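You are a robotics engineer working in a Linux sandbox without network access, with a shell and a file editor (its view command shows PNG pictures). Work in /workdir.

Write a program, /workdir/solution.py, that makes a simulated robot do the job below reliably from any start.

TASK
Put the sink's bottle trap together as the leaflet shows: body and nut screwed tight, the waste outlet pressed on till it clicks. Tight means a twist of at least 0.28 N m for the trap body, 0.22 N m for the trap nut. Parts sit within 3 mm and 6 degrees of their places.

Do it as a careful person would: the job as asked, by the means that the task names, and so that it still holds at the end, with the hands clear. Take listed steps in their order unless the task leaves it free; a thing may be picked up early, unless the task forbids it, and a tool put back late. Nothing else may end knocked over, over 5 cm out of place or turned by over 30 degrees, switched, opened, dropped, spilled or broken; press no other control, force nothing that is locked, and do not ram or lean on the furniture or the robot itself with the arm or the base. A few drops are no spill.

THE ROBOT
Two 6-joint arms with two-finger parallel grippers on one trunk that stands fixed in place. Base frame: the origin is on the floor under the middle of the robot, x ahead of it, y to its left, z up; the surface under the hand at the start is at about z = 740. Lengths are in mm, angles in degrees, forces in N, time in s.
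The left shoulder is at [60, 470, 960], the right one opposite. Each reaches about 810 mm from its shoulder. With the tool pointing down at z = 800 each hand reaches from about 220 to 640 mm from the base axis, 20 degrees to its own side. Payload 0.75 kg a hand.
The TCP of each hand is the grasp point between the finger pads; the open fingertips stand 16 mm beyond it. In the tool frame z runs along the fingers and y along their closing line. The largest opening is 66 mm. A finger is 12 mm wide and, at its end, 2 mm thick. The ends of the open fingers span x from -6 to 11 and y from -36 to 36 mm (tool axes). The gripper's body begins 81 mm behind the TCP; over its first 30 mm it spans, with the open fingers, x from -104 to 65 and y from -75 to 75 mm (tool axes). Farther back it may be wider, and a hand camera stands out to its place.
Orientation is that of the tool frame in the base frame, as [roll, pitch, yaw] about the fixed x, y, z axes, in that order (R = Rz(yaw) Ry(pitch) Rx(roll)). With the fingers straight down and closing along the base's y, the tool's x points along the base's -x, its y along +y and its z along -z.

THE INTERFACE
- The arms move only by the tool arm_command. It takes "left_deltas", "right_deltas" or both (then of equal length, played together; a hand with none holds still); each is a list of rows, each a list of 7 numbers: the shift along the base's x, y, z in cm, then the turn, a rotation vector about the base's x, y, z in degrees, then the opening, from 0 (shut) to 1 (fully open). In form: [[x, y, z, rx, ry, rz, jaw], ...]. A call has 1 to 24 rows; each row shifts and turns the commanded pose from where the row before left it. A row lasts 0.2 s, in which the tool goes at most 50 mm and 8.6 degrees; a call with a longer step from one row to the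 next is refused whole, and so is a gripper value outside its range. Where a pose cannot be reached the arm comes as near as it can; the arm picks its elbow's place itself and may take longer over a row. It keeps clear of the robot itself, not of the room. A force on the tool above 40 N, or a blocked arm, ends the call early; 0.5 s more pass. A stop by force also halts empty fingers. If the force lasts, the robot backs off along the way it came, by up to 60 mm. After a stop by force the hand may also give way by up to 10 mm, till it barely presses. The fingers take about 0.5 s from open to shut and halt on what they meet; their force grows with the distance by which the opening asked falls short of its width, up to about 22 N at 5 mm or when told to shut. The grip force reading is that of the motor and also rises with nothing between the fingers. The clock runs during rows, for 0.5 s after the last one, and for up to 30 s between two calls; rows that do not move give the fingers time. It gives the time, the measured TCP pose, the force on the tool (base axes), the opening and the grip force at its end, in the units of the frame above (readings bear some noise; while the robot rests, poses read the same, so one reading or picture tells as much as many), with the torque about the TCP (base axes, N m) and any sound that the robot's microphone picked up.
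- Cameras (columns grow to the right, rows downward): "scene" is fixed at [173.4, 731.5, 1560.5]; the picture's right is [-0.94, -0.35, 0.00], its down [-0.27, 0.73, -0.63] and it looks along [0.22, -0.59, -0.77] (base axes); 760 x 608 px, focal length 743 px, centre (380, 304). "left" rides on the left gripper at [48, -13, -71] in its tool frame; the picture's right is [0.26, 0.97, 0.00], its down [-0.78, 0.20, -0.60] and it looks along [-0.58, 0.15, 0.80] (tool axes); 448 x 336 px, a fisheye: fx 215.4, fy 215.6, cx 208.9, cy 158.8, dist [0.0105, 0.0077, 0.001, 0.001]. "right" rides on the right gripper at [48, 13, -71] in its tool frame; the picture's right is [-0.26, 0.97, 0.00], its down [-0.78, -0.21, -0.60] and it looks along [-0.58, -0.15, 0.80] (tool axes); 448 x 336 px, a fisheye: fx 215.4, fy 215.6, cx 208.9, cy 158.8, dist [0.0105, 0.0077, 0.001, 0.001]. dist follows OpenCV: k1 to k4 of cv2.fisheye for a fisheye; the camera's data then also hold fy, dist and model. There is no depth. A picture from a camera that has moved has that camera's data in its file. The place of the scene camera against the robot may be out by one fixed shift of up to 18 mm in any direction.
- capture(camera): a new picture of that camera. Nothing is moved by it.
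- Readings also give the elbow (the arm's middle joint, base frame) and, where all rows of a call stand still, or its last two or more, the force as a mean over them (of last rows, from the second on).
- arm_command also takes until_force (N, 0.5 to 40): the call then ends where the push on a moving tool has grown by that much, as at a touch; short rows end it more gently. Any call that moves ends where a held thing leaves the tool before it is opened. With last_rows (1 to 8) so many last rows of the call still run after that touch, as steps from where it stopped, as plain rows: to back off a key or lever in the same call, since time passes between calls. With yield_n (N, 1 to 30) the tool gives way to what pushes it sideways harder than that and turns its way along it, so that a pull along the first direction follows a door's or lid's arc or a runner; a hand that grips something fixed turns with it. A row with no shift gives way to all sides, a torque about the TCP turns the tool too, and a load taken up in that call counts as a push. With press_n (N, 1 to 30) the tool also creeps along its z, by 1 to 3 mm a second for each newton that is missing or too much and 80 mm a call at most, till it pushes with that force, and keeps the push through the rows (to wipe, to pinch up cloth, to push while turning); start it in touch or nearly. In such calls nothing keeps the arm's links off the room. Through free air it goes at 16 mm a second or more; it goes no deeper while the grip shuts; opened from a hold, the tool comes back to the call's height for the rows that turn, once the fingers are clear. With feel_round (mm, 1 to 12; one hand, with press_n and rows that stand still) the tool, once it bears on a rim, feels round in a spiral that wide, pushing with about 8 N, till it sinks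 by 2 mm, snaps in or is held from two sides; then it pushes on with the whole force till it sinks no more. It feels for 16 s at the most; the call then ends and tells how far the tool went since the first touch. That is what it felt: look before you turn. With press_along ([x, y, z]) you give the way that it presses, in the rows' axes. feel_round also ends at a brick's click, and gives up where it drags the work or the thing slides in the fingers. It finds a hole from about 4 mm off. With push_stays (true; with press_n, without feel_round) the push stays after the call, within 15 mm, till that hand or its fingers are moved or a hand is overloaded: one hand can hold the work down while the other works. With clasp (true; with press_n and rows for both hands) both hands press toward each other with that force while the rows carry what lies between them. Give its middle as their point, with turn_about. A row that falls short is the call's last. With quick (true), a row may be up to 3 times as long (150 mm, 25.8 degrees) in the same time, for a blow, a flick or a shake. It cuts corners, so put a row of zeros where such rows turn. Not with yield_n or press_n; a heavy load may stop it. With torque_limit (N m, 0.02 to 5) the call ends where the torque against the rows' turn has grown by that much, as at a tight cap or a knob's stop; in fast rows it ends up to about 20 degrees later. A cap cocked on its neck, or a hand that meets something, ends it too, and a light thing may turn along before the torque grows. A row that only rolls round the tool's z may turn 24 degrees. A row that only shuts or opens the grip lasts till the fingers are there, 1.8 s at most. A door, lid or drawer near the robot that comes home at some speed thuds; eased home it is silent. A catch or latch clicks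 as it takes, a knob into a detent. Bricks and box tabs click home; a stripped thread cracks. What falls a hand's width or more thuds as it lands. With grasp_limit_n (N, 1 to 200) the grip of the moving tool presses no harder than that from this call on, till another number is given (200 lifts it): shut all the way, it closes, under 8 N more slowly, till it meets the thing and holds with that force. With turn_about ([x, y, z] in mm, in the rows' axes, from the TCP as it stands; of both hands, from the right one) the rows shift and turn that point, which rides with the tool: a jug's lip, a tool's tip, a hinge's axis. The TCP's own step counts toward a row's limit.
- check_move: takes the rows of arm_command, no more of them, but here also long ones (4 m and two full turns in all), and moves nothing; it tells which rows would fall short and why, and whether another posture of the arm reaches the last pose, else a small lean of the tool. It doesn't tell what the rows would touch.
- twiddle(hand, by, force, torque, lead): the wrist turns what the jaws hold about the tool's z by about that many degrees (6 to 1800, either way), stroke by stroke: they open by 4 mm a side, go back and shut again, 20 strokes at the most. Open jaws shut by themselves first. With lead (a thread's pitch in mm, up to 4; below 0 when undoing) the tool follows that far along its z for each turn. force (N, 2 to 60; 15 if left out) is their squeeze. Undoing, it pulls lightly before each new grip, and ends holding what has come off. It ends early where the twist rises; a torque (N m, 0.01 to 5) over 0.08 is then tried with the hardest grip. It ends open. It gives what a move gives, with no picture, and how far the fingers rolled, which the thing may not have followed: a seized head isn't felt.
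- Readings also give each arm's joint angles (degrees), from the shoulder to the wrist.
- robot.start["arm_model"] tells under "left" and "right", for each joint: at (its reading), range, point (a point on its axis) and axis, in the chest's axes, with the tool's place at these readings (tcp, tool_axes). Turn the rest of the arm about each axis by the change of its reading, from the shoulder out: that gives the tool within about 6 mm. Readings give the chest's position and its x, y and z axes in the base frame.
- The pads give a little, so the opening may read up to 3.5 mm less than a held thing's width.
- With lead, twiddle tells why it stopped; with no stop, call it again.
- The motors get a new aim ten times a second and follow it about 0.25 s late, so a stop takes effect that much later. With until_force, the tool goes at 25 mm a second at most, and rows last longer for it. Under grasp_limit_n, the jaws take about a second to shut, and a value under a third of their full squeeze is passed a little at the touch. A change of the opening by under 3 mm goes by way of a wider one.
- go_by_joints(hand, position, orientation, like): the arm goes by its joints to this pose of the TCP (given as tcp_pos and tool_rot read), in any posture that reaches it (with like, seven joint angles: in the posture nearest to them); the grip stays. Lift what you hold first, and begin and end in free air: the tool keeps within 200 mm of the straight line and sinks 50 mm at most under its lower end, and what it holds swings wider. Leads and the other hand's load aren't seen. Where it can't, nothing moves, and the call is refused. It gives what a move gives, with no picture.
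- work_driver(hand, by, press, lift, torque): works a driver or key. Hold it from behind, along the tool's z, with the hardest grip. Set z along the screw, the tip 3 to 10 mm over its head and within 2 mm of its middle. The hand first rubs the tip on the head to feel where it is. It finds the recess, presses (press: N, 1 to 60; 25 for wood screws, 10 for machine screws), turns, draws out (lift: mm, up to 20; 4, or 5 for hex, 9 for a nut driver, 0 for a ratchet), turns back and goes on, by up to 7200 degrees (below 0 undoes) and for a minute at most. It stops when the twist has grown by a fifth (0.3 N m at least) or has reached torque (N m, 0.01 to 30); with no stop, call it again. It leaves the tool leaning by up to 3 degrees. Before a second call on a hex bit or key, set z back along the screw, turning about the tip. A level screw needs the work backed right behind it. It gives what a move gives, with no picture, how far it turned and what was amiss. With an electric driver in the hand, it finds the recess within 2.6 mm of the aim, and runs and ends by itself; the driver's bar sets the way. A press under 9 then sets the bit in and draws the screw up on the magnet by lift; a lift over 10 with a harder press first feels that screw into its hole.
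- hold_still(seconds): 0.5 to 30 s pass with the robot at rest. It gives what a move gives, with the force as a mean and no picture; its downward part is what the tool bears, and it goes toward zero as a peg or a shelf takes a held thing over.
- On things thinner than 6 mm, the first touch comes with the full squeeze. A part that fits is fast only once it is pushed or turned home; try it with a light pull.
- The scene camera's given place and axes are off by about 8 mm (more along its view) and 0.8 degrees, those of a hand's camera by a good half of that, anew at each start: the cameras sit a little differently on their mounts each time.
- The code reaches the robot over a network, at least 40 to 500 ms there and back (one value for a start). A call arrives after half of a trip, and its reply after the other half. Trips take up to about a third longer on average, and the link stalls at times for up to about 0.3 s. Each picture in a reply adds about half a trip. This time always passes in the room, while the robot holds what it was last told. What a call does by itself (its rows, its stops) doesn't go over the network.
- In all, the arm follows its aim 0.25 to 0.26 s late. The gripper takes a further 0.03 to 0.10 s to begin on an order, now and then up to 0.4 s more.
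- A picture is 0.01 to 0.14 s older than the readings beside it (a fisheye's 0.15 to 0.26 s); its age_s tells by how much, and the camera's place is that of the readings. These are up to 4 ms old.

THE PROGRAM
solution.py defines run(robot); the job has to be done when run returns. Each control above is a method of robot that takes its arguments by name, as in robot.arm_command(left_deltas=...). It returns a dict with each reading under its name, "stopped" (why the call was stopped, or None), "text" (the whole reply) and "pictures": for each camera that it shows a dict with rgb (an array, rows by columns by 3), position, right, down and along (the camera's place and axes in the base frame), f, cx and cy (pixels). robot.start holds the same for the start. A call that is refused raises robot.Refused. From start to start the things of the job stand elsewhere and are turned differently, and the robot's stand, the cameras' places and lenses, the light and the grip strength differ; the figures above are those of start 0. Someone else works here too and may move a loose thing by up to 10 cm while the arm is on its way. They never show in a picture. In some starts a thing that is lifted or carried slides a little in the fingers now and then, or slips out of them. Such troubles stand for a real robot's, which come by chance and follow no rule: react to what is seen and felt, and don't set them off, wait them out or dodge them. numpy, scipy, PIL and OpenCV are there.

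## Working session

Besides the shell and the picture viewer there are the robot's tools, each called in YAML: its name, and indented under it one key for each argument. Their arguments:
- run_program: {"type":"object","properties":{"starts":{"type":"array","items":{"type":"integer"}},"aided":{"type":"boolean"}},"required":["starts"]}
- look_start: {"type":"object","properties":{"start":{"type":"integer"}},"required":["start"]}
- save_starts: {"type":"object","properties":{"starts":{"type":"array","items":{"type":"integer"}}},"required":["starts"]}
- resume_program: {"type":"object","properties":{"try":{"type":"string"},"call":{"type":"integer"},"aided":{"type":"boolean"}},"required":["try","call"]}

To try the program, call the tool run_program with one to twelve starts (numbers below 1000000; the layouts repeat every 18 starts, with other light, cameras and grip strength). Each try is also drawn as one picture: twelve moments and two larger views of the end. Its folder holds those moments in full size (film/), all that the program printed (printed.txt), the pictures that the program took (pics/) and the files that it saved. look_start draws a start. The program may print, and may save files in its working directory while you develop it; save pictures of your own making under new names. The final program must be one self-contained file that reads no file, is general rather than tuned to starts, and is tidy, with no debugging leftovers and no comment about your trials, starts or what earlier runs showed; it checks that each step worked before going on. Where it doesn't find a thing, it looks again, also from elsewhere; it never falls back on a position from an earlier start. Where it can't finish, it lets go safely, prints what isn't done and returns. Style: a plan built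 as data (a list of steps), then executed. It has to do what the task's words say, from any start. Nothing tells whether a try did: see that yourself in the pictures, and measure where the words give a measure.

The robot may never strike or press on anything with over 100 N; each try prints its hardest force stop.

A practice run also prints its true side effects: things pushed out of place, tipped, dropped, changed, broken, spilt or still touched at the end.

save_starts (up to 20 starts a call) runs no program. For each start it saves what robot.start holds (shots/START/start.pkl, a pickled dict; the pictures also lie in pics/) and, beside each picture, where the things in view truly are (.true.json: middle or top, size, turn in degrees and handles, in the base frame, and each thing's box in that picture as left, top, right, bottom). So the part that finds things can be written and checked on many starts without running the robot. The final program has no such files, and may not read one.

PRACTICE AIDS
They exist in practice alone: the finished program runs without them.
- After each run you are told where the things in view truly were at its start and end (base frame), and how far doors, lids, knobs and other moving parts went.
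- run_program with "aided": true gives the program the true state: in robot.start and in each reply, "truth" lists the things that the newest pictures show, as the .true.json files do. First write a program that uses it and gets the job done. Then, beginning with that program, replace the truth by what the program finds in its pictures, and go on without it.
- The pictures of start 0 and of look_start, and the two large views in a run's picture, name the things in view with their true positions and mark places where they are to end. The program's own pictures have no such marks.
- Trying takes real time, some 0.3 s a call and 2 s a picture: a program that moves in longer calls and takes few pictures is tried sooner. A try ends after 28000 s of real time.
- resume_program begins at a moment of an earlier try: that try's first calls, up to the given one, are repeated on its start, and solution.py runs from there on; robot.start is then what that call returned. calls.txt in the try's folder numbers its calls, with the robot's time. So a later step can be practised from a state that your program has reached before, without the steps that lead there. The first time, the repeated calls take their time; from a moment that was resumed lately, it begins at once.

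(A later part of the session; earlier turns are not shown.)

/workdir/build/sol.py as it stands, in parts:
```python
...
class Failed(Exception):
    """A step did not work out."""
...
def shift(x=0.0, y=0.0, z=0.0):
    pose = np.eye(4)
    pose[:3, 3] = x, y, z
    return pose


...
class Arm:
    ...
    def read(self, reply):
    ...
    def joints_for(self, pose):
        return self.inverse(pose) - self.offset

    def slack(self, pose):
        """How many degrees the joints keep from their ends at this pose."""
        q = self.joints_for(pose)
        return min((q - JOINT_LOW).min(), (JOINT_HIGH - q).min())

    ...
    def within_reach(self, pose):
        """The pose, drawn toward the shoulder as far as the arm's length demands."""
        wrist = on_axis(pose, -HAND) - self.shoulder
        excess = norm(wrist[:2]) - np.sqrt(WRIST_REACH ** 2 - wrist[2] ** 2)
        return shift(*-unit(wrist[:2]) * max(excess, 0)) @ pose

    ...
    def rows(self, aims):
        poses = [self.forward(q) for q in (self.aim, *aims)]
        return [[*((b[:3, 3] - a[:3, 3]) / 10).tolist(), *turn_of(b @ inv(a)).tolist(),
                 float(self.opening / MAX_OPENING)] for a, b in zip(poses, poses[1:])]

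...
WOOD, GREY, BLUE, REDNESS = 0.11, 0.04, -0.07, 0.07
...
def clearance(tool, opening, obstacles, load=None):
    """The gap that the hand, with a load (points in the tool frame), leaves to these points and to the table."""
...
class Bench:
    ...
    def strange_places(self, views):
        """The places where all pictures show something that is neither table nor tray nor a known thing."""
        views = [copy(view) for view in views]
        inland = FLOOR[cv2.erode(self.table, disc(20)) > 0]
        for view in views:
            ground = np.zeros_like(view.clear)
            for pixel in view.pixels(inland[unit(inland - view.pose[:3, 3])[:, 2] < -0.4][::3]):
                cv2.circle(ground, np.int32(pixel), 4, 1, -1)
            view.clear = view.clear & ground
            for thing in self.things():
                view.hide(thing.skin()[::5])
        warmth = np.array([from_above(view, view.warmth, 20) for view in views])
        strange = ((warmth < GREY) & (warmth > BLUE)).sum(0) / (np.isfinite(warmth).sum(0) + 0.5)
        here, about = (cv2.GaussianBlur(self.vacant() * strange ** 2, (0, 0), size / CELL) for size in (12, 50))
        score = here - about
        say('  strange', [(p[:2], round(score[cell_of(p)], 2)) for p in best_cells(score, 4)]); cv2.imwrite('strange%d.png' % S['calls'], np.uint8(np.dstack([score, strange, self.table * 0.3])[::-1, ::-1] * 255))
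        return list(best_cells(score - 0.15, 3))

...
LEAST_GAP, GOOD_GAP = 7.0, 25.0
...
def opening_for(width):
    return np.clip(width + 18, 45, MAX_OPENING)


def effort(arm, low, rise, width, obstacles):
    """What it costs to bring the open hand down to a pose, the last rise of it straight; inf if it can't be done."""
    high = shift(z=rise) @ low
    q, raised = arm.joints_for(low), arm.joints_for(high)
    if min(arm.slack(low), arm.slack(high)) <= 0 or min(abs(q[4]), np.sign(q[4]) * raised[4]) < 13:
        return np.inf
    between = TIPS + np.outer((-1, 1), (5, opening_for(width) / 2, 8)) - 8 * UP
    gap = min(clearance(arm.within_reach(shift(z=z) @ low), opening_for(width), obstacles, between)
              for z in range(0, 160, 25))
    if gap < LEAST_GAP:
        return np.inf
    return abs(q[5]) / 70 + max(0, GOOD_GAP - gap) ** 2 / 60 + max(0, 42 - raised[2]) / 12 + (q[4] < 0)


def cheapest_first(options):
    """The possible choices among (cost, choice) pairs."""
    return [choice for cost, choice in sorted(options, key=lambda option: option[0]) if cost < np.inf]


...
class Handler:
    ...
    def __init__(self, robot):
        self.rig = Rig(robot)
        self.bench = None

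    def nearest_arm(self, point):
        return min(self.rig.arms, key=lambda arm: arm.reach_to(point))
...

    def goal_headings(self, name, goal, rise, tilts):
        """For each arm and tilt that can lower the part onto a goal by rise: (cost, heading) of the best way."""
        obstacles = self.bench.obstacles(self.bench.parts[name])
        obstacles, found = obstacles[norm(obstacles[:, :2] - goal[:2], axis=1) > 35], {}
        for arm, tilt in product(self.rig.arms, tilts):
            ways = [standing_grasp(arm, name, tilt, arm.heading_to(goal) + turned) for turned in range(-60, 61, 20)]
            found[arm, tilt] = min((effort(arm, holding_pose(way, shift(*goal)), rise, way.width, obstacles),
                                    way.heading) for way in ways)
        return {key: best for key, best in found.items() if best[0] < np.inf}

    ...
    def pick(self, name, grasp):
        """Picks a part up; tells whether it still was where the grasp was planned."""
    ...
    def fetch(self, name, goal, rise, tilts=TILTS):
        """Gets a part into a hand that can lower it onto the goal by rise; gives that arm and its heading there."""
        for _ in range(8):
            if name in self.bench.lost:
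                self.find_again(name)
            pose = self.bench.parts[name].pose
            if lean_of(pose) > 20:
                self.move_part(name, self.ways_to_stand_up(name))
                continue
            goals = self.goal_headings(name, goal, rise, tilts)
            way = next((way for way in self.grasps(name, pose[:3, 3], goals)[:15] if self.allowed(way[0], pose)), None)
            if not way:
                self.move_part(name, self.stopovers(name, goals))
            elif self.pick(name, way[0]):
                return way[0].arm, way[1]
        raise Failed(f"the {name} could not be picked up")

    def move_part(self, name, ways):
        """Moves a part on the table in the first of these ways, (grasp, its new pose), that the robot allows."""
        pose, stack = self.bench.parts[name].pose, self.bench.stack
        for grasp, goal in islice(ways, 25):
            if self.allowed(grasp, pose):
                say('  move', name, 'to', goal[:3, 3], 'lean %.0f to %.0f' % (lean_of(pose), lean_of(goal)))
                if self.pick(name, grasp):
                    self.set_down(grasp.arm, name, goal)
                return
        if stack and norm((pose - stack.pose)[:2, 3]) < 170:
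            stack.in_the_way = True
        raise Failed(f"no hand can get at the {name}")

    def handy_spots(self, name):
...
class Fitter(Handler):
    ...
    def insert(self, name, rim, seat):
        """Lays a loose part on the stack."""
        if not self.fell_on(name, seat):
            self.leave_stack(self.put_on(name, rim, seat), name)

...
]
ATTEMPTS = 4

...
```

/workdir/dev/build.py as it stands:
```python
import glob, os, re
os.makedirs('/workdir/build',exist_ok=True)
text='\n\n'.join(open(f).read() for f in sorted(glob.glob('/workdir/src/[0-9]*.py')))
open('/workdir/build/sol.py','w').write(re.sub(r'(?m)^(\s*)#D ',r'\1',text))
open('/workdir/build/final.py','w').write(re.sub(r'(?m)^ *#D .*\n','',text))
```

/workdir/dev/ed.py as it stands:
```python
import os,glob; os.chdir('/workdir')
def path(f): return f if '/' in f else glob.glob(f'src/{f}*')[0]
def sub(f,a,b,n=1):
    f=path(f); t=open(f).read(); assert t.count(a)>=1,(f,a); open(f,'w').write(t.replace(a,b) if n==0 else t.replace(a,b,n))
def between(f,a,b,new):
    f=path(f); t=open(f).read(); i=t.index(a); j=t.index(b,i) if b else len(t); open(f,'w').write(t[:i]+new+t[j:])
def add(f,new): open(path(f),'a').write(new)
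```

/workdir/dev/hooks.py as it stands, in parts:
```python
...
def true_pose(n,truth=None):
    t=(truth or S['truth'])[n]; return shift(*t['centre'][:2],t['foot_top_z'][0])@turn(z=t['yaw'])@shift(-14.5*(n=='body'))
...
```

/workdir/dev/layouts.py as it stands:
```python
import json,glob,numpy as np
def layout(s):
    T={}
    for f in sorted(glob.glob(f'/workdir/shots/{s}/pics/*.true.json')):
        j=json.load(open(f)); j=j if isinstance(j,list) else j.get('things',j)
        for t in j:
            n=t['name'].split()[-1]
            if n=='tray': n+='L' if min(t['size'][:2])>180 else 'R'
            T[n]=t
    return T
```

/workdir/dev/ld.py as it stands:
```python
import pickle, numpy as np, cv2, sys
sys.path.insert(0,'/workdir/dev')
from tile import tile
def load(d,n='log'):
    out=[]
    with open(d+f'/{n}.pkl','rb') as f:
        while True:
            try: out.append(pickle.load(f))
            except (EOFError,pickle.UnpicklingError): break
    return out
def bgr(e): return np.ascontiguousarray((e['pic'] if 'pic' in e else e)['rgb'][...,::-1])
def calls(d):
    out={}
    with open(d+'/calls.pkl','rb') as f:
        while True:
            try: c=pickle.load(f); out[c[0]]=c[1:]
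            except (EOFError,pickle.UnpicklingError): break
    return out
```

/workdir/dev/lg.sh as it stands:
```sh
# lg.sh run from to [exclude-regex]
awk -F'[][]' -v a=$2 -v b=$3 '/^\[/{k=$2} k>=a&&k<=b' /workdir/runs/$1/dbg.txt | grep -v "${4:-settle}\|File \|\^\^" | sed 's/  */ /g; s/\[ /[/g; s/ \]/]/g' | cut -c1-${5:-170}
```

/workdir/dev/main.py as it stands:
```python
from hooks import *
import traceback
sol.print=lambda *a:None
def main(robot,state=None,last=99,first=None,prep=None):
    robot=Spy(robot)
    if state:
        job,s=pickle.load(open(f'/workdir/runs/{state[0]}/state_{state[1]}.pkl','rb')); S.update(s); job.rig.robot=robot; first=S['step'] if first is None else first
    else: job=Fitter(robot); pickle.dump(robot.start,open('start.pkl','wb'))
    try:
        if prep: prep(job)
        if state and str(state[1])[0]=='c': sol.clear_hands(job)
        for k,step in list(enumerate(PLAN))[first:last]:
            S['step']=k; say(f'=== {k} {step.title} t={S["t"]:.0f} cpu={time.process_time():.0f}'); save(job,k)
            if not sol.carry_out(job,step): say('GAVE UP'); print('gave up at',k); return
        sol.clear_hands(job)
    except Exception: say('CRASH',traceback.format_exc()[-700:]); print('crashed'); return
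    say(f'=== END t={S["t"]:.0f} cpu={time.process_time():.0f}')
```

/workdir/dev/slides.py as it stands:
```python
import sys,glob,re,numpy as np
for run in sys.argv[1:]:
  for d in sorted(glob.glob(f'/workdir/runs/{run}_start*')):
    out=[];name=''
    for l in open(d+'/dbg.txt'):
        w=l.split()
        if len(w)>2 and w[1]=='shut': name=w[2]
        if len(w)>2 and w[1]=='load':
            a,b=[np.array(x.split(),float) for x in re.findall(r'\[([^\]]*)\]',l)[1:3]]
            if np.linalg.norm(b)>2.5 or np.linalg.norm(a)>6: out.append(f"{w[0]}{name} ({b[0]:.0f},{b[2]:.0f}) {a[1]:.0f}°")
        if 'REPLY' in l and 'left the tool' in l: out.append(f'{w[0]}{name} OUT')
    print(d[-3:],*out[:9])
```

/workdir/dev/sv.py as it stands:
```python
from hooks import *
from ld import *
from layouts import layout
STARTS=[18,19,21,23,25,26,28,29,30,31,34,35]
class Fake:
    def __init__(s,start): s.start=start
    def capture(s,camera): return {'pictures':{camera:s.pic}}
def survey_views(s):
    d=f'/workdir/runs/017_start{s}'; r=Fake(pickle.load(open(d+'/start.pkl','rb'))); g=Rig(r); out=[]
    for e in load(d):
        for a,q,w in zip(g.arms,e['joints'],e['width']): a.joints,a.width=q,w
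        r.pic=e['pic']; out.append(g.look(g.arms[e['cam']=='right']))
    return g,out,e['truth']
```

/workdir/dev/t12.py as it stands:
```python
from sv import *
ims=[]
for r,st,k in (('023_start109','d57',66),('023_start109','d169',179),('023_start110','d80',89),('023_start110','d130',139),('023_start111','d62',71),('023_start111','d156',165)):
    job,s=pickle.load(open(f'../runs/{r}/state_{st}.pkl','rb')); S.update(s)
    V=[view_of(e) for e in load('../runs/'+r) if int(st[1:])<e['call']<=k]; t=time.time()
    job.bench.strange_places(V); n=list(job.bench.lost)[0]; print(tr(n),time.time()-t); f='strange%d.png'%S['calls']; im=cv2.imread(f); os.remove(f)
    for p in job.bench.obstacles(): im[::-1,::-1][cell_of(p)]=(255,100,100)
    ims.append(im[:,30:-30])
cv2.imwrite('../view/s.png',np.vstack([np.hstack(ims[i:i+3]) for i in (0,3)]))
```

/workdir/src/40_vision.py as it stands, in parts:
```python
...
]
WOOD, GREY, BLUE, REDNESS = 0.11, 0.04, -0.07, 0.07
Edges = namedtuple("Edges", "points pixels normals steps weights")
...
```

```bash
cd /workdir && python3 - <<'E'
import sys,re; sys.path.insert(0,'dev')
from ed import *
sub('55','((warmth < GREY) & (warmth > BLUE))','((warmth < WOOD) & (warmth > BLUE))')
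sub('40','WOOD, GREY, BLUE, REDNESS = 0.11, 0.04, -0.07, 0.07','WOOD, BLUE, REDNESS = 0.11, -0.07, 0.07')
between('60','def effort(','def cheapest_first','')
t=open(path('60')).read(); open(path('60'),'w').write(re.sub(r'\beffort\(','self.effort(',t))
sub('60','    def goal_headings(','''    def effort(self, arm, low, rise, width, obstacles):
        """The cost of bringing the open hand down to a pose, straight for the last rise; inf if it can't be done."""
        high, opening = shift(z=rise) @ low, opening_for(width)
        q, raised = arm.joints_for(low), arm.joints_for(high)
        if min(arm.slack(low), arm.slack(high)) <= 0 or min(abs(q[4]), np.sign(q[4]) * raised[4]) < 13:
            return np.inf
        between = np.array([(-2, -opening / 2, 0), (8, opening / 2, 16)])
        gap = min(clearance(arm.within_reach(shift(z=z) @ low), opening, obstacles, between) for z in range(0, 160, 25))
        if gap < self.least_gap:
            return np.inf
        return abs(q[5]) / 70 + max(0, GOOD_GAP - gap) ** 2 / 60 + max(0, 42 - raised[2]) / 12 + (q[4] < 0)

    def goal_headings(''')
sub('60','''        self.bench = None
''','''        self.bench = None
        self.least_gap = LEAST_GAP
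''')
sub('60','''            elif self.pick(name, way[0]):
''','''            elif self.pick(name, way[0]):
                self.least_gap = LEAST_GAP
''')
sub('60','''            stack.in_the_way = True
        raise Failed(f"no hand''','''            stack.in_the_way = True
        self.least_gap /= 2
        raise Failed(f"no hand''')
sub('90','ATTEMPTS = 4','ATTEMPTS = 6')
E
python3 dev/build.py; cd dev; python3 t12.py | cut -c1-170 | sed 's/array//g'; cd ..; cat > solution.py <<'E'
import sys; sys.path.insert(0,'/workdir/dev')
from main import *
def run(robot): main(robot)
E
cp solution.py dev/sol_full.py
```

```text
  strange [(([ 290., -130.]), 0.49), (([375. , 147.5]), 0.39), (([305.,  15.]), 0.32), (([265. , 157.5]), 0.31)]
cup [ 284. -123.] z735 yaw-139 t90 0.23812341690063477
  strange [(([290.,  20.]), 0.48), (([277.5, 442.5]), 0.25), (([275., 340.]), 0.25), (([322.5, 427.5]), 0.25)]
sieve [291.  18.] z740 yaw-133 t0 0.22897672653198242
  strange [(([ 540. , -117.5]), 0.43), (([505. , 242.5]), 0.28), (([340. , 242.5]), 0.26), (([495. , 147.5]), 0.26)]
body [ 543. -107.] z725 yaw-52 t93 0.26393747329711914
  strange [(([287.5, 135. ]), 0.37), (([317.5, 457.5]), 0.25), (([200. , 287.5]), 0.22), (([267.5, 380. ]), 0.18)]
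nut [284. 145.] z740 yaw-130 t180 0.26670360565185547
  strange [(([292.5, -47.5]), 0.47), (([275., 210.]), 0.31), (([307.5,  55. ]), 0.29), (([337.5, 165. ]), 0.29)]
pipe [292. -25.] z740 yaw-180 t90 0.21121644973754883
  strange [(([477.5, -87.5]), 0.43), (([452.5, 227.5]), 0.31), (([302.5, 210. ]), 0.29), (([432.5,  95. ]), 0.28)]
outlet [453. -92.] z744 yaw-121 t0 0.2505505084991455
```

run_program:
  starts: [109,110,111,112,116,117,120,123,131,133,137,140]
  aided: true

```text
start 109: the program ran to its end; ended at 1015 s after 623 calls; force stops 0; side effects: none; picture: runs/024_start109/film.png
truly, at the start (base frame, mm): trap cup middle [533.0, 184.0, 773.0], turned -43.0 degrees; black trap seal middle [417.0, 397.0, 754.0], turned -90.0 degrees; inlet pipe middle [381.0, -7.0, 794.0], turned 24.0 degrees; red washer middle [446.0, 150.0, 744.0], turned 102.0 degrees; waste sieve middle [313.0, 151.0, 758.0], turned 167.0 degrees; trap body middle [530.0, 389.0, 786.0], turned -29.0 degrees; trap nut middle [405.0, -157.0, 752.0], turned -154.0 degrees; waste outlet middle [538.0, -178.0, 761.0], turned -175.0 degrees; blue tray middle [482.0, 363.0, 746.0], turned -90.0 degrees; blue tray middle [458.0, -25.0, 746.0], turned -90.0 degrees; bottle trap leaflet middle [748.0, 279.0, 873.0], turned -86.0 degrees
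truly, at the end (base frame, mm): trap cup middle [412.0, 112.0, 773.0], turned 85.0 degrees; black trap seal middle [411.0, 112.0, 794.0], turned 81.0 degrees; waste sieve middle [412.0, 113.0, 959.0], turned -172.0 degrees; trap body middle [417.0, 126.0, 838.0], turned 70.0 degrees; trap nut middle [412.0, 112.0, 881.0], turned 87.0 degrees; waste outlet middle [412.0, 113.0, 941.0], turned -165.0 degrees; blue tray middle [482.0, 363.0, 746.0], turned -90.0 degrees

start 110: the program ran to its end; ended at 895 s after 527 calls; force stops 0; side effects: none; picture: runs/024_start110/film.png
truly, at the start (base frame, mm): trap cup middle [437.0, 70.0, 773.0], turned -110.0 degrees; black trap seal middle [293.0, 300.0, 754.0], turned -96.0 degrees; inlet pipe middle [515.0, -203.0, 790.0], turned -64.0 degrees; red washer middle [272.0, -5.0, 744.0], turned -63.0 degrees; waste sieve middle [455.0, -26.0, 758.0], turned 35.0 degrees; trap body middle [454.0, 279.0, 786.0], turned -61.0 degrees; trap nut middle [283.0, 75.0, 752.0], turned 158.0 degrees; waste outlet middle [301.0, -224.0, 765.0], turned -158.0 degrees; blue tray middle [354.0, 258.0, 746.0], turned -96.0 degrees; blue tray middle [344.0, -196.0, 746.0], turned -82.0 degrees; bottle trap leaflet middle [643.0, 138.0, 873.0], turned -83.0 degrees
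truly, at the end (base frame, mm): trap cup middle [408.0, 61.0, 773.0], turned 44.0 degrees; black trap seal middle [408.0, 61.0, 794.0], turned 96.0 degrees; inlet pipe middle [409.0, 62.0, 886.0], turned -46.0 degrees; waste sieve middle [408.0, 61.0, 959.0], turned 44.0 degrees; trap body middle [414.0, 74.0, 838.0], turned 66.0 degrees; trap nut middle [408.0, 61.0, 881.0], turned 159.0 degrees; waste outlet middle [409.0, 62.0, 941.0], turned -114.0 degrees; blue tray middle [354.0, 258.0, 746.0], turned -96.0 degrees; blue tray middle [344.0, -196.0, 746.0], turned -82.0 degrees

start 111: the program ran to its end; ended at 1405 s after 769 calls; force stops 0; side effects: none; picture: runs/024_start111/film.png
truly, at the start (base frame, mm): trap cup middle [482.0, 104.0, 773.0], turned -96.0 degrees; black trap seal middle [393.0, 350.0, 754.0], turned -90.0 degrees; inlet pipe middle [427.0, -183.0, 790.0], turned 120.0 degrees; red washer middle [343.0, 431.0, 744.0], turned 163.0 degrees; waste sieve middle [529.0, -210.0, 758.0], turned -111.0 degrees; trap body middle [385.0, 98.0, 782.0], turned 59.0 degrees; trap nut middle [552.0, -44.0, 756.0], turned 101.0 degrees; waste outlet middle [579.0, 46.0, 761.0], turned -105.0 degrees; blue tray middle [458.0, -75.0, 746.0], turned -90.0 degrees; blue tray middle [458.0, 315.0, 746.0], turned -90.0 degrees
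truly, at the end (base frame, mm): trap cup middle [388.0, -55.0, 777.0], turned 24.0 degrees; black trap seal middle [388.0, -55.0, 798.0], turned 115.0 degrees; inlet pipe middle [388.0, -55.0, 890.0], turned 149.0 degrees; waste sieve middle [389.0, -55.0, 963.0], turned -86.0 degrees; trap body middle [398.0, -66.0, 842.0], turned -49.0 degrees; trap nut middle [388.0, -55.0, 885.0], turned 137.0 degrees; waste outlet middle [388.0, -55.0, 945.0], turned -109.0 degrees; blue tray middle [459.0, 315.0, 746.0], turned -90.0 degrees; blue tray middle [459.0, -74.0, 746.0], turned -90.0 degrees

start 112: the program ran to its end; ended at 963 s after 561 calls; force stops 0; side effects: none; picture: runs/024_start112/film.png
truly, at the start (base frame, mm): trap cup middle [531.0, 24.0, 773.0], turned 31.0 degrees; black trap seal middle [288.0, 322.0, 754.0], turned -88.0 degrees; inlet pipe middle [513.0, -89.0, 794.0], turned -12.0 degrees; red washer middle [496.0, 129.0, 744.0], turned 94.0 degrees; waste sieve middle [441.0, 25.0, 758.0], turned 137.0 degrees; trap body middle [382.0, 312.0, 786.0], turned -115.0 degrees; trap nut middle [303.0, 95.0, 752.0], turned 19.0 degrees; waste outlet middle [562.0, -194.0, 761.0], turned 106.0 degrees; blue tray middle [354.0, 289.0, 746.0], turned -88.0 degrees; blue tray middle [409.0, -131.0, 746.0], turned -88.0 degrees
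truly, at the end (base frame, mm): trap cup middle [349.0, -8.0, 773.0], turned 123.0 degrees; black trap seal middle [349.0, -8.0, 794.0], turned 41.0 degrees; inlet pipe middle [349.0, -8.0, 886.0], turned 7.0 degrees; waste sieve middle [349.0, -9.0, 959.0], turned 173.0 degrees; trap body middle [359.0, -19.0, 838.0], turned -48.0 degrees; trap nut middle [349.0, -8.0, 881.0], turned 62.0 degrees; waste outlet middle [349.0, -8.0, 941.0], turned 166.0 degrees; blue tray middle [354.0, 289.0, 746.0], turned -88.0 degrees; blue tray middle [409.0, -131.0, 746.0], turned -88.0 degrees

start 116: the program ran to its end; ended at 1368 s after 833 calls; force stops 0; side effects: none; picture: runs/024_start116/film.png
truly, at the start (base frame, mm): trap cup middle [463.0, 209.0, 773.0], turned -28.0 degrees; black trap seal middle [266.0, 414.0, 754.0], turned -94.0 degrees; inlet pipe middle [372.0, 234.0, 790.0], turned -29.0 degrees; red washer middle [405.0, 107.0, 744.0], turned 162.0 degrees; waste sieve middle [345.0, -8.0, 762.0], turned -29.0 degrees; trap body middle [376.0, 320.0, 786.0], turned 173.0 degrees; trap nut middle [310.0, 87.0, 752.0], turned 108.0 degrees; waste outlet middle [506.0, -116.0, 761.0], turned -4.0 degrees; blue tray middle [358.0, -25.0, 746.0], turned -90.0 degrees; blue tray middle [329.0, 375.0, 746.0], turned -94.0 degrees; bottle trap leaflet middle [646.0, 311.0, 873.0], turned -92.0 degrees
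truly, at the end (base frame, mm): trap cup middle [396.0, -151.0, 773.0], turned -135.0 degrees; black trap seal middle [396.0, -151.0, 794.0], turned 165.0 degrees; inlet pipe middle [397.0, -151.0, 886.0], turned -67.0 degrees; waste sieve middle [397.0, -150.0, 959.0], turned -42.0 degrees; trap body middle [405.0, -162.0, 838.0], turned -50.0 degrees; trap nut middle [396.0, -151.0, 881.0], turned 70.0 degrees; waste outlet middle [397.0, -151.0, 941.0], turned 2.0 degrees; blue tray middle [329.0, 375.0, 746.0], turned -94.0 degrees; bottle trap leaflet middle [646.0, 311.0, 873.0], turned -92.0 degrees; blue tray middle [360.0, -27.0, 746.0], turned -90.0 degrees

start 117: the program ran to its end; ended at 954 s after 585 calls; force stops 0; side effects: none; picture: runs/024_start117/film.png
truly, at the start (base frame, mm): trap cup middle [388.0, 147.0, 773.0], turned -169.0 degrees; black trap seal middle [341.0, 361.0, 754.0], turned -93.0 degrees; inlet pipe middle [612.0, -89.0, 790.0], turned -156.0 degrees; red washer middle [292.0, 211.0, 744.0], turned 61.0 degrees; waste sieve middle [423.0, -184.0, 758.0], turned -168.0 degrees; trap body middle [420.0, 255.0, 786.0], turned -20.0 degrees; trap nut middle [563.0, -208.0, 752.0], turned -85.0 degrees; waste outlet middle [579.0, 110.0, 761.0], turned -175.0 degrees; blue tray middle [458.0, -75.0, 746.0], turned -90.0 degrees; blue tray middle [404.0, 323.0, 746.0], turned -93.0 degrees
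truly, at the end (base frame, mm): trap cup middle [398.0, 70.0, 773.0], turned -59.0 degrees; black trap seal middle [398.0, 70.0, 794.0], turned 56.0 degrees; inlet pipe middle [398.0, 70.0, 886.0], turned -130.0 degrees; waste sieve middle [398.0, 70.0, 959.0], turned 162.0 degrees; trap body middle [403.0, 83.0, 838.0], turned 70.0 degrees; trap nut middle [398.0, 70.0, 881.0], turned -91.0 degrees; waste outlet middle [398.0, 70.0, 941.0], turned 170.0 degrees; blue tray middle [404.0, 323.0, 746.0], turned -93.0 degrees; blue tray middle [458.0, -75.0, 746.0], turned -90.0 degrees

start 120: the program ran to its end; ended at 1205 s after 682 calls; force stops 0; side effects: none; picture: runs/024_start120/film.png
truly, at the start (base frame, mm): trap cup middle [512.0, 49.0, 773.0], turned 14.0 degrees; black trap seal middle [366.0, 317.0, 754.0], turned -96.0 degrees; inlet pipe middle [555.0, -107.0, 790.0], turned 172.0 degrees; red washer middle [304.0, 118.0, 744.0], turned -44.0 degrees; waste sieve middle [424.0, -79.0, 762.0], turned -180.0 degrees; trap body middle [401.0, 96.0, 782.0], turned 43.0 degrees; trap nut middle [283.0, 14.0, 752.0], turned 72.0 degrees; waste outlet middle [527.0, -283.0, 761.0], turned 81.0 degrees; blue tray middle [408.0, -125.0, 746.0], turned -90.0 degrees; blue tray middle [427.0, 275.0, 746.0], turned -96.0 degrees; bottle trap leaflet middle [706.0, 223.0, 873.0], turned -82.0 degrees
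truly, at the end (base frame, mm): trap cup middle [345.0, -131.0, 777.0], turned -47.0 degrees; black trap seal middle [345.0, -131.0, 798.0], turned 23.0 degrees; inlet pipe middle [345.0, -131.0, 890.0], turned -171.0 degrees; waste sieve middle [345.0, -131.0, 963.0], turned 152.0 degrees; trap body middle [354.0, -143.0, 842.0], turned -52.0 degrees; trap nut middle [345.0, -131.0, 885.0], turned 54.0 degrees; waste outlet middle [345.0, -131.0, 945.0], turned 108.0 degrees; blue tray middle [427.0, 275.0, 746.0], turned -96.0 degrees; blue tray middle [409.0, -124.0, 746.0], turned -90.0 degrees

start 123: the program ran to its end; ended at 1143 s after 688 calls; force stops 0; side effects: none; picture: runs/024_start123/film.png
truly, at the start (base frame, mm): trap cup middle [459.0, 3.0, 773.0], turned -41.0 degrees; black trap seal middle [307.0, 259.0, 754.0], turned -80.0 degrees; inlet pipe middle [357.0, -214.0, 794.0], turned 81.0 degrees; red washer middle [211.0, 15.0, 744.0], turned 88.0 degrees; waste sieve middle [392.0, -335.0, 758.0], turned -102.0 degrees; trap body middle [412.0, 267.0, 786.0], turned 38.0 degrees; trap nut middle [337.0, 41.0, 752.0], turned -98.0 degrees; waste outlet middle [527.0, -222.0, 761.0], turned 13.0 degrees; blue tray middle [377.0, 236.0, 746.0], turned -80.0 degrees; blue tray middle [358.0, -175.0, 746.0], turned -90.0 degrees; bottle trap leaflet middle [670.0, 129.0, 873.0], turned -88.0 degrees
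truly, at the end (base frame, mm): trap cup middle [448.0, 77.0, 773.0], turned 13.0 degrees; black trap seal middle [448.0, 77.0, 794.0], turned 12.0 degrees; inlet pipe middle [447.0, 76.0, 886.0], turned 114.0 degrees; waste sieve middle [447.0, 77.0, 959.0], turned -35.0 degrees; trap body middle [454.0, 90.0, 838.0], turned 65.0 degrees; trap nut middle [448.0, 77.0, 881.0], turned -109.0 degrees; waste outlet middle [447.0, 76.0, 941.0], turned 68.0 degrees; blue tray middle [377.0, 236.0, 746.0], turned -80.0 degrees; blue tray middle [358.0, -175.0, 746.0], turned -90.0 degrees

start 131: the program ran to its end; ended at 928 s after 562 calls; force stops 0; side effects: none; picture: runs/024_start131/film.png
truly, at the start (base frame, mm): trap cup middle [432.0, 115.0, 773.0], turned 38.0 degrees; black trap seal middle [349.0, 396.0, 754.0], turned -83.0 degrees; inlet pipe middle [449.0, -57.0, 794.0], turned -59.0 degrees; red washer middle [336.0, 138.0, 744.0], turned -15.0 degrees; waste sieve middle [536.0, 182.0, 758.0], turned -159.0 degrees; trap body middle [369.0, 306.0, 786.0], turned 166.0 degrees; trap nut middle [380.0, -85.0, 756.0], turned -168.0 degrees; waste outlet middle [553.0, -36.0, 761.0], turned -108.0 degrees; blue tray middle [408.0, -70.0, 746.0], turned -76.0 degrees; blue tray middle [418.0, 370.0, 746.0], turned -83.0 degrees
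truly, at the end (base frame, mm): trap cup middle [396.0, 43.0, 773.0], turned -98.0 degrees; black trap seal middle [396.0, 43.0, 794.0], turned 160.0 degrees; inlet pipe middle [396.0, 43.0, 886.0], turned -48.0 degrees; waste sieve middle [397.0, 43.0, 959.0], turned -160.0 degrees; trap body middle [402.0, 56.0, 838.0], turned 67.0 degrees; trap nut middle [396.0, 43.0, 881.0], turned -167.0 degrees; waste outlet middle [396.0, 43.0, 941.0], turned -61.0 degrees; blue tray middle [418.0, 370.0, 746.0], turned -83.0 degrees; blue tray middle [409.0, -76.0, 746.0], turned -77.0 degrees; bottle trap leaflet middle [698.0, 295.0, 873.0], turned -95.0 degrees

start 133: the program ran to its end; ended at 1008 s after 588 calls; force stops 0; side effects: none; picture: runs/024_start133/film.png
truly, at the start (base frame, mm): trap cup middle [296.0, 178.0, 773.0], turned 90.0 degrees; black trap seal middle [260.0, 400.0, 754.0], turned -83.0 degrees; inlet pipe middle [455.0, 187.0, 790.0], turned 140.0 degrees; red washer middle [318.0, 321.0, 748.0], turned -104.0 degrees; waste sieve middle [405.0, 115.0, 758.0], turned 129.0 degrees; trap body middle [359.0, 500.0, 782.0], turned -135.0 degrees; trap nut middle [527.0, 24.0, 752.0], turned 100.0 degrees; waste outlet middle [444.0, -146.0, 761.0], turned 6.0 degrees; blue tray middle [358.0, -25.0, 746.0], turned -90.0 degrees; blue tray middle [329.0, 373.0, 746.0], turned -83.0 degrees; bottle trap leaflet middle [661.0, 312.0, 873.0], turned -106.0 degrees
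truly, at the end (base frame, mm): trap cup middle [352.0, 8.0, 777.0], turned -33.0 degrees; black trap seal middle [352.0, 8.0, 798.0], turned 169.0 degrees; inlet pipe middle [352.0, 8.0, 890.0], turned -124.0 degrees; waste sieve middle [352.0, 8.0, 963.0], turned 145.0 degrees; trap body middle [357.0, 21.0, 842.0], turned 69.0 degrees; trap nut middle [352.0, 8.0, 885.0], turned 162.0 degrees; waste outlet middle [352.0, 8.0, 945.0], turned -9.0 degrees; blue tray middle [328.0, 373.0, 746.0], turned -83.0 degrees; bottle trap leaflet middle [661.0, 312.0, 873.0], turned -106.0 degrees; blue tray middle [359.0, -25.0, 746.0], turned -90.0 degrees

start 137: the program ran to its end; ended at 1286 s after 642 calls; force stops 0; side effects: none; picture: runs/024_start137/film.png
truly, at the start (base frame, mm): trap cup middle [595.0, 206.0, 773.0], turned -126.0 degrees; black trap seal middle [450.0, 434.0, 754.0], turned -94.0 degrees; inlet pipe middle [451.0, -58.0, 794.0], turned 131.0 degrees; red washer middle [428.0, 246.0, 744.0], turned 168.0 degrees; waste sieve middle [385.0, 132.0, 758.0], turned 103.0 degrees; trap body middle [600.0, 432.0, 786.0], turned -19.0 degrees; trap nut middle [461.0, -171.0, 752.0], turned 34.0 degrees; waste outlet middle [523.0, -51.0, 765.0], turned 91.0 degrees; blue tray middle [518.0, -22.0, 746.0], turned -90.0 degrees; blue tray middle [512.0, 395.0, 746.0], turned -94.0 degrees
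truly, at the end (base frame, mm): trap cup middle [368.0, -94.0, 773.0], turned -152.0 degrees; black trap seal middle [368.0, -94.0, 794.0], turned 103.0 degrees; inlet pipe middle [368.0, -94.0, 886.0], turned 129.0 degrees; trap body middle [377.0, -105.0, 838.0], turned -49.0 degrees; trap nut middle [368.0, -94.0, 881.0], turned 62.0 degrees; waste outlet middle [368.0, -94.0, 941.0], turned 101.0 degrees; blue tray middle [512.0, 395.0, 746.0], turned -94.0 degrees

start 140: the program ran to its end; ended at 924 s after 581 calls; force stops 0; side effects: none; picture: runs/024_start140/film.png
truly, at the start (base frame, mm): trap cup middle [312.0, 80.0, 773.0], turned 30.0 degrees; black trap seal middle [293.0, 343.0, 754.0], turned -86.0 degrees; inlet pipe middle [446.0, 126.0, 790.0], turned 86.0 degrees; red washer middle [300.0, 161.0, 744.0], turned 88.0 degrees; waste sieve middle [455.0, -226.0, 758.0], turned 112.0 degrees; trap body middle [356.0, 252.0, 786.0], turned -173.0 degrees; trap nut middle [509.0, -31.0, 752.0], turned 143.0 degrees; waste outlet middle [349.0, -243.0, 761.0], turned -165.0 degrees; blue tray middle [317.0, -68.0, 746.0], turned -88.0 degrees; blue tray middle [361.0, 313.0, 746.0], turned -86.0 degrees; bottle trap leaflet middle [671.0, 260.0, 873.0], turned -102.0 degrees
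truly, at the end (base frame, mm): trap cup middle [381.0, 62.0, 773.0], turned -86.0 degrees; black trap seal middle [381.0, 62.0, 794.0], turned 177.0 degrees; inlet pipe middle [381.0, 62.0, 886.0], turned 34.0 degrees; waste sieve middle [381.0, 62.0, 959.0], turned 135.0 degrees; trap body middle [386.0, 76.0, 838.0], turned 69.0 degrees; trap nut middle [381.0, 62.0, 881.0], turned 152.0 degrees; waste outlet middle [381.0, 62.0, 941.0], turned -113.0 degrees; blue tray middle [361.0, 313.0, 746.0], turned -86.0 degrees; blue tray middle [317.0, -68.0, 746.0], turned -88.0 degrees; bottle trap leaflet middle [671.0, 260.0, 873.0], turned -102.0 degrees
```

```bash
cd /workdir; cat > dev/sum.sh <<'E'
for d in /workdir/runs/$1_start*; do echo "## ${d##*start}" $(grep -h "TROUBLE\|END\|GAVE\|CRASH\|AGAIN" $d/dbg.txt | sed 's/TROUBLE//; s/AGAIN.*/AGAIN/; s/the [a-z]* arm stopped short: //; s/stopped in row.*hand): //; s/; the commanded.*//; s/  */ /g' | head -14); done | cut -c1-600
E
sh dev/sum.sh 024
```

```text
## 109 [271] AGAIN [426] there is no room to hold the cup [623] === END t=1015 cpu=82
## 110 [510] the sieve is not seen at its seat [527] === END t=895 cpu=71
## 111 [116] the held thing left the tool [198] the held thing left the tool [443] AGAIN [454] AGAIN [539] AGAIN [769] === END t=1405 cpu=103
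## 112 [422] out of reach [561] === END t=963 cpu=74
## 116 [454] AGAIN [499] the nut is not seen at its seat [617] the nut can't be seen [833] === END t=1368 cpu=106
## 117 [267] AGAIN [362] AGAIN [585] === END t=954 cpu=67
## 120 [300] AGAIN [310] AGAIN [318] AGAIN [341] AGAIN [348] AGAIN [349] the pipe doesn't go on [391] AGAIN [406] AGAIN [454] AGAIN [682] === END t=1205 cpu=77
## 123 [96] AGAIN [529] the outlet is not in the fingers [530] clearing the held thing left the tool [566] the held thing left the tool [688] === END t=1143 cpu=83
## 131 [562] === END t=928 cpu=69
## 133 [92] AGAIN [325] AGAIN [588] === END t=1008 cpu=68
## 137 [288] AGAIN [300] AGAIN [314] AGAIN [328] AGAIN [385] AGAIN [624] AGAIN [642] === END t=1286 cpu=71
## 140 [581] === END t=924 cpu=77
```

```bash
cd /workdir && rm -rf src_024 && cp -r src src_024
cat > dev/fin.py <<'E'
from sv import *
import glob
for d in sorted(glob.glob(f'/workdir/runs/{sys.argv[1]}_start*')):
    T={}
    for k,(n,kw,r) in calls(d).items():
        for t in r.get('truth',[]): T[t['name'].split()[-1]]=dict(t,call=k,cup=None)
        for t in T.values():
            if t['call']==k and 'cup' in T: t['cup']=true_pose('cup',T)[:3,3]
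    print(d.split('start')[-1],*[f"{n} {norm((p:=true_pose(n,T)[:3,3]-T[n]['cup'])[:2]):.0f}/{p[2]:.0f}/t{T[n]['tilt']}" for n in list(PARTS)[1:]],'twist',*[l.split()[2] for l in open(d+'/dbg.txt') if 'twisted' in l])
E
cd dev && python3 fin.py 024; cd ..; sh dev/lg.sh 024_start137 274 330 'travel\|grasps' 200 | head -60
```

```text
109 seal 1/52/t0 body 0/56/t0 pipe 1/96/t0 washer 1/140/t0 nut 0/129/t0 outlet 1/180/t0 sieve 1/200/t0 twist 0.44 0.38
110 seal 0/52/t0 body 0/56/t0 pipe 1/96/t0 washer 0/140/t0 nut 0/129/t0 outlet 1/180/t0 sieve 0/200/t0 twist 0.46 0.38
111 seal 0/52/t0 body 0/56/t0 pipe 0/96/t0 washer 0/140/t0 nut 0/129/t0 outlet 0/180/t0 sieve 1/200/t0 twist 0.47 0.38
112 seal 0/52/t0 body 0/56/t0 pipe 0/96/t0 washer 0/140/t0 nut 0/129/t0 outlet 0/180/t0 sieve 1/200/t0 twist 0.50 0.36
116 seal 0/52/t0 body 0/56/t0 pipe 1/96/t0 washer 0/140/t0 nut 0/129/t0 outlet 1/180/t0 sieve 1/200/t0 twist 0.42 0.35
117 seal 0/52/t0 body 1/56/t0 pipe 0/96/t0 washer 0/140/t0 nut 0/129/t0 outlet 0/180/t0 sieve 0/200/t0 twist 0.49 0.45
120 seal 0/52/t0 body 1/56/t0 pipe 0/96/t0 washer 0/140/t0 nut 0/129/t0 outlet 0/180/t0 sieve 0/200/t0 twist 0.47 0.36
123 seal 0/52/t0 body 0/56/t0 pipe 1/96/t0 washer 0/140/t0 nut 0/129/t0 outlet 1/180/t0 sieve 1/200/t0 twist 0.44 0.47
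131 seal 0/52/t0 body 0/56/t0 pipe 0/96/t0 washer 1/140/t0 nut 0/129/t0 outlet 0/180/t0 sieve 1/200/t0 twist 0.46 0.35
133 seal 0/52/t0 body 1/56/t0 pipe 0/96/t0 washer 1/140/t0 nut 0/129/t0 outlet 0/180/t0 sieve 0/200/t0 twist 0.53 0.37
137 seal 0/52/t0 body 1/56/t0 pipe 0/96/t0 washer 0/140/t0 nut 0/129/t0 outlet 0/180/t0 sieve 1/200/t0 twist 0.50 0.35
140 seal 0/52/t0 body 1/56/t0 pipe 0/96/t0 washer 0/140/t0 nut 0/129/t0 outlet 0/180/t0 sieve 0/200/t0 twist 0.53 0.36
[275] load change [0.1 0.1 -0.] [0. -0. -0.] q 0.74 122 w 30.7
[275] stack moved [-0.1 -0. -0.1] err [1.3 1.1 0.3] tilt [0. -0.2] q 0.86/122 0.84/135 rel [1.2 1.2 154.4] [1. 1. 154.]
[277] settle 1 [-0.4 0.3 0.1 -0.1 -0.8 -0.2]
[278] load change [-0. 0. 0.] [0. 0. -0.] q 0.74 121 w 30.7
[278] stack moved [-0.2 -0. 0.] err [1.4 0.9 0.3] tilt [-0. -0.3] q 0.86/122 0.86/132 0.81/136 rel [0.8 1.5 144.2] [1. 2. 143.]
[286] settle 7 [0.4 -0.3 0.1 1.1 2.3 -0.4]
[286] hover [-0.1 -1. 144.9]
[287] entered [2.5 3.2 139.7] rim 140 F [1. 0.9 9.2]
[288] AGAIN [1.7 2.4 139.5] F [-1.4 -2.9 8.2]
[291] load change [0. -0.1 0.] [-0. -0. -0.] q 0.75 123 w 30.7
[291] stack moved [0.2 0.2 -0.1] err [1.6 0.1 0.2] tilt [-0.1 -0.3] q 0.82/135 rel [0.5 2.1 152.6] [0. 1. 152.]
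[297] settle 5 [-0. 0. 0.2 0.2 -0.1 -0.7]
[298] load change [0.1 -0.1 -0.] [-0.1 -0.1 0.1] q 0.76 121 w 30.7
[298] stack moved [-0.5 -0. -0.2] err [1.6 -0.2 -0.] tilt [-0.2 -0.5] q 0.81/134 0.79/137 rel [1.2 0.8 144.9] [1. 1. 144.]
[298] settle 0 [-0.1 -0. 0.2 -0.6 -0.1 -0.9]
[298] hover [1.2 0.8 144.9]
[299] entered [2.7 2.9 140.] rim 140 F [-1.2 -0.8 5.4]
[300] AGAIN [2.8 2.6 140.] F [-2.3 -1.8 6.5]
[303] load change [0. 0.5 0.] [0.4 0. -0.3] q 0.77 122 w 30.7
[303] stack moved [0.5 0. 0.1] err [1.5 0.2 0.1] tilt [-0. -0.3] q 0.81/134 rel [0.2 0.5 153.8] [0. 0. 153.]
[308] settle 4 [0. 0.3 0.1 -0.3 0. 1.2]
[309] load change [-0. -0.3 -0.] [-0.3 -0. 0.2] q 0.78 119 w 30.7
[309] stack moved [-0.2 0. -0.] err [1.9 -0.1 0.1] tilt [-0.2 -0.5] q 0.81/134 0.79/136 rel [1.2 1. 142.6] [1. 1. 142.]
[312] settle 3 [-0.1 -0. 0.1 0.1 -0.1 -0.4]
[312] hover [0.5 0.7 144.4]
[313] entered [1.6 2.2 139.9] rim 140 F [-2.6 -3.9 3.3]
[314] AGAIN [2. 2.7 139.9] F [-3.5 -4.8 7.]
[317] load change [-0. 0.3 0.] [0.2 0. -0.1] q 0.79 122 w 30.7
[317] stack moved [0. -0. -0.1] err [1.2 0.3 -0.] tilt [0. -0.2] q 0.81/134 rel [0.5 2.3 155.9] [0. 2. 154.]
[318] settle 0 [0.2 0.2 -0.4 0.1 -0.6 -2.]
[319] load change [-0.1 -0.3 0.] [-0.2 0. 0.1] q 0.76 121 w 30.7
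[319] stack moved [0.5 -0.2 0.2] err [2.2 0. 0.2] tilt [-0. -0.4] q 0.82/131 0.81/135 rel [0.6 2.3 147.4] [0. 2. 146.]
[326] settle 7 [-0.1 -0.1 -0.1 -0.2 0.4 -1.4]
[326] hover [0.9 0.4 145.4]
[327] entered [-0.7 -0.5 136.8] rim 140 F [-1.2 -1.6 1.]
[328] AGAIN [-1.1 -1.4 133.6] F [-0.9 -1.9 1.]
[330] down [-0.5 -0.1 103.5] F [0.3 0.4 1.8]
```

```bash
cd /workdir && cat dev/mm.py | head -12 && cat > dev/t14.py <<'E'
from sv import *
import glob,re
np.set_printoptions(precision=2); rows=[]
for run in sys.argv[1:]:
  for d in sorted(glob.glob(f'/workdir/runs/{run}_start*')):
    M={m['call']:m for m in load(d,'moves')}; L=open(d+'/dbg.txt').read().split('\n'); name=''
    vec=lambda l,i=1:np.array(re.findall(r'\[([^\]]*)\]',l)[i].split(),float)
    for i,l in enumerate(L):
        w=l.split()
        if len(w)>2 and w[1]=='shut': name=w[2]
        if len(w)>2 and w[1]=='entered' and 'hover' in L[i-1]:
            k=int(w[0][1:-1]); m=M[k]; h,e=vec(L[i-1]),vec(l); rim=float(w[w.index('rim')+1])
            miss='AGAIN' in L[i+1] and vec(L[i+1])[2]>rim-3.5
            rows.append((name,miss,norm(h[:2]),norm((e-h)[:2])))
            if miss or norm((e-h)[:2])>2.6: print(d[-3:],k,name[:4],'MISS' if miss else 'ok  ','h %.1f'%norm(h[:2]),'d %.1f'%norm((e-h)[:2]),'dq',m['q']-m['q0'],'lag0',m['a0']-m['q0'],'q',m['q'][1:5].round())
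for n in PARTS:
    A=np.array([r[1:] for r in rows if r[0]==n],float)
    if len(A): print(n,len(A),'miss',A[:,0].sum(),'hover',np.percentile(A[:,1],[50,90]),'drift',np.percentile(A[:,2],[50,90]))
E
cd dev; python3 t14.py 024 | sed 's/  */ /g; s/\[ /[/g; s/ \]/]/g; s/0\././g' | head -50
```

```text
import sys; sys.path.insert(0,'/workdir/dev')
from ld import *
d='/workdir/runs/'+sys.argv[1]; a,b=map(int,sys.argv[2:4]); C=calls(d)
f=lambda v,p=1:' '.join(f'{x:.{p}f}' for x in v)
first=True
for m in load(d,'moves'):
    if a<=m['call']<=b:
        r=C[m['call']][2]; s=m['side']
        if first: print('q',f(m['q'],0),'sag',f(m['sag'],2)); first=False
        print(m['call'],s[0],m['by'][:6],'n%d'%len(m['aims']),'|da',f(m['aims'][-1]-m['a0']),'|dq',f(m['q']-m['q0']),'|lag',f(m['aims'][-1]-m['q']),'|p',f(r[s+'_tcp_pos'],0),'|F',f(m['F'],0),'w%.0f'%r[s+'_gripper_width'])
111 90 seal ok h .7 d 5.6 dq [-.01 .83 .62 -.07 .09 -.16] lag0 [-.31 -.49 -.54 -.09 -.01 -.07] q [54. 51. 5. 6.]
111 442 pipe MISS h 1.0 d .9 dq [.02 .66 -.14 -.01 -.19 .23] lag0 [.04 -.91 -.64 .09 .09 .15] q [36. 53. -1. 9.]
112 90 seal ok h 1.8 d 3.6 dq [-.05 1.43 .09 .06 -.18 -.07] lag0 [-.36 -.51 -.8 .16 -.15 -.17] q [51. 58. -. 74.]
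112 256 pipe ok h 1.0 d 4.1 dq [-.03 .86 .7 -.05 -.17 .04] lag0 [-.3 .1 -1.51 .11 .61 -.1] q [37. 55. -. 81.]
116 141 seal ok h 1.6 d 4.7 dq [-. 1.33 -.03 -.03 .37 -.07] lag0 [.15 -.37 -.65 .12 .34 -.23] q [31. 94. -3. 59.]
116 492 nut ok h .4 d 3.0 dq [-.03 1.61 .01 -. .46 .02] lag0 [-.33 -.55 -.61 .13 .45 .03] q [16. 93. -2. 64.]
117 266 pipe MISS h .4 d 2.0 dq [-.05 .48 -.1 -.1 -.41 .01] lag0 [-.34 -1.12 -.42 -.14 -.63 .12] q [39. 53. 1. 62.]
117 285 pipe ok h .6 d 4.1 dq [.04 .81 .72 -.13 -.15 -.1] lag0 [.16 -1.33 .27 -.02 -.52 -.2] q [38. 55. 1. 61.]
120 97 seal ok h .5 d 3.0 dq [.03 1.06 .2 .15 -.21 -.03] lag0 [.32 -1.01 -.47 -.05 -.66 .09] q [63. 39. -4. 51.]
120 299 pipe MISS h 1.2 d 1.7 dq [.03 .55 .07 -.19 -.55 -.23] lag0 [.16 -.74 -.23 .11 .06 .02] q [4. 103. . 54.]
120 309 pipe MISS h .9 d 1.9 dq [.13 .65 .15 .08 -.67 .07] lag0 [.12 -.65 -.12 .31 .01 .09] q [4. 104. -. 54.]
120 317 pipe MISS h 1.1 d .9 dq [.02 .65 .08 -.01 -.46 .03] lag0 [-.06 -.54 -.35 .24 .26 .19] q [4. 104. -1. 54.]
120 340 pipe MISS h 2.0 d 3.0 dq [.22 1.19 -.37 -.43 -.41 .44] lag0 [.26 -.76 -.91 .02 -.07 .26] q [5. 102. -1. 57.]
120 347 pipe MISS h .6 d 2.1 dq [. 1.03 -.45 .19 -.08 -.05] lag0 [.04 -.66 -1.16 .42 .45 -.08] q [7. 98. -1. 61.]
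120 390 pipe MISS h .7 d 1.3 dq [-.01 .33 .51 .03 -1.04 .] lag0 [-.61 -.79 .24 .51 -.34 -.44] q [5. 103. -1. 54.]
120 405 pipe MISS h 1.2 d 3.0 dq [-.02 .92 -.1 -.35 -.62 -.09] lag0 [-.54 -.9 -.85 .01 -.08 -.44] q [5. 103. -1. 54.]
120 414 pipe ok h .8 d 4.9 dq [.11 1.33 .19 .02 .38 -.08] lag0 [-.08 -.78 -.27 .53 .49 -.61] q [5. 103. -1. 55.]
123 95 seal MISS h .6 d .9 dq [.05 .63 -.19 .1 -.24 .01] lag0 [.28 -.7 -.81 .23 .14 -.03] q [5. 58. -2. 71.]
123 116 seal ok h 3.4 d 4.8 dq [.03 1.39 .71 .32 -.8 .04] lag0 [.21 -1.04 .12 .17 -.51 .02] q [5. 59. -2. 7.]
123 619 outl ok h 2.4 d 2.9 dq [-.04 1.47 .54 -.06 -.04 -.03] lag0 [-.27 -1. -.11 -.02 -.38 -.07] q [36. 54. . 82.]
123 673 siev ok h .5 d 2.6 dq [-. .98 .27 -.08 -.82 -.07] lag0 [.16 -.7 -.73 -.08 -.37 -.08] q [38. 44. -1. 9.]
131 85 seal ok h 1.9 d 3.7 dq [.04 1.47 -.06 -.02 .02 .07] lag0 [.24 -.46 -.74 -.02 -.05 .23] q [44. 69. -. 7.]
137 94 seal ok h .7 d 4.9 dq [-.04 .82 .47 .04 .08 -.14] lag0 [-.26 -.8 -.39 -.03 .13 -.03] q [54. 55. 5. 5.]
137 287 pipe MISS h 1.0 d 4.9 dq [.01 .63 . .09 -1.16 .01] lag0 [.27 -.76 -.52 -.04 -.53 .22] q [24. 74. -. 81.]
137 299 pipe MISS h 1.4 d 2.6 dq [-.03 .63 -.07 .07 -.62 -.06] lag0 [-.18 -.7 -.82 -.12 -.13 .02] q [24. 73. -. 81.]
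137 313 pipe MISS h .9 d 1.9 dq [.05 .56 -.02 -.1 -.5 .14] lag0 [.22 -.46 -1.18 -.21 -.03 .05] q [24. 74. -1. 81.]
140 96 seal ok h 1.0 d 5.4 dq [-.02 1.25 .05 .06 .43 .05] lag0 [-.34 -.94 -.18 .16 .28 -.08] q [42. 75. -2. 66.]
seal 13 miss 1.0 hover [1.24 1.86] drift [3.58 5.31]
body 12 miss .0 hover [1.35 1.75] drift [.97 2.1]
pipe 24 miss 12.0 hover [.99 1.5] drift [1.86 4.07]
washer 12 miss .0 hover [.5 .76] drift [.72 2.06]
nut 12 miss .0 hover [.51 .78] drift [1.22 2.47]
outlet 12 miss .0 hover [.41 2.26] drift [.84 2.29]
sieve 12 miss .0 hover [.57 2.08] drift [1.52 2.13]
```

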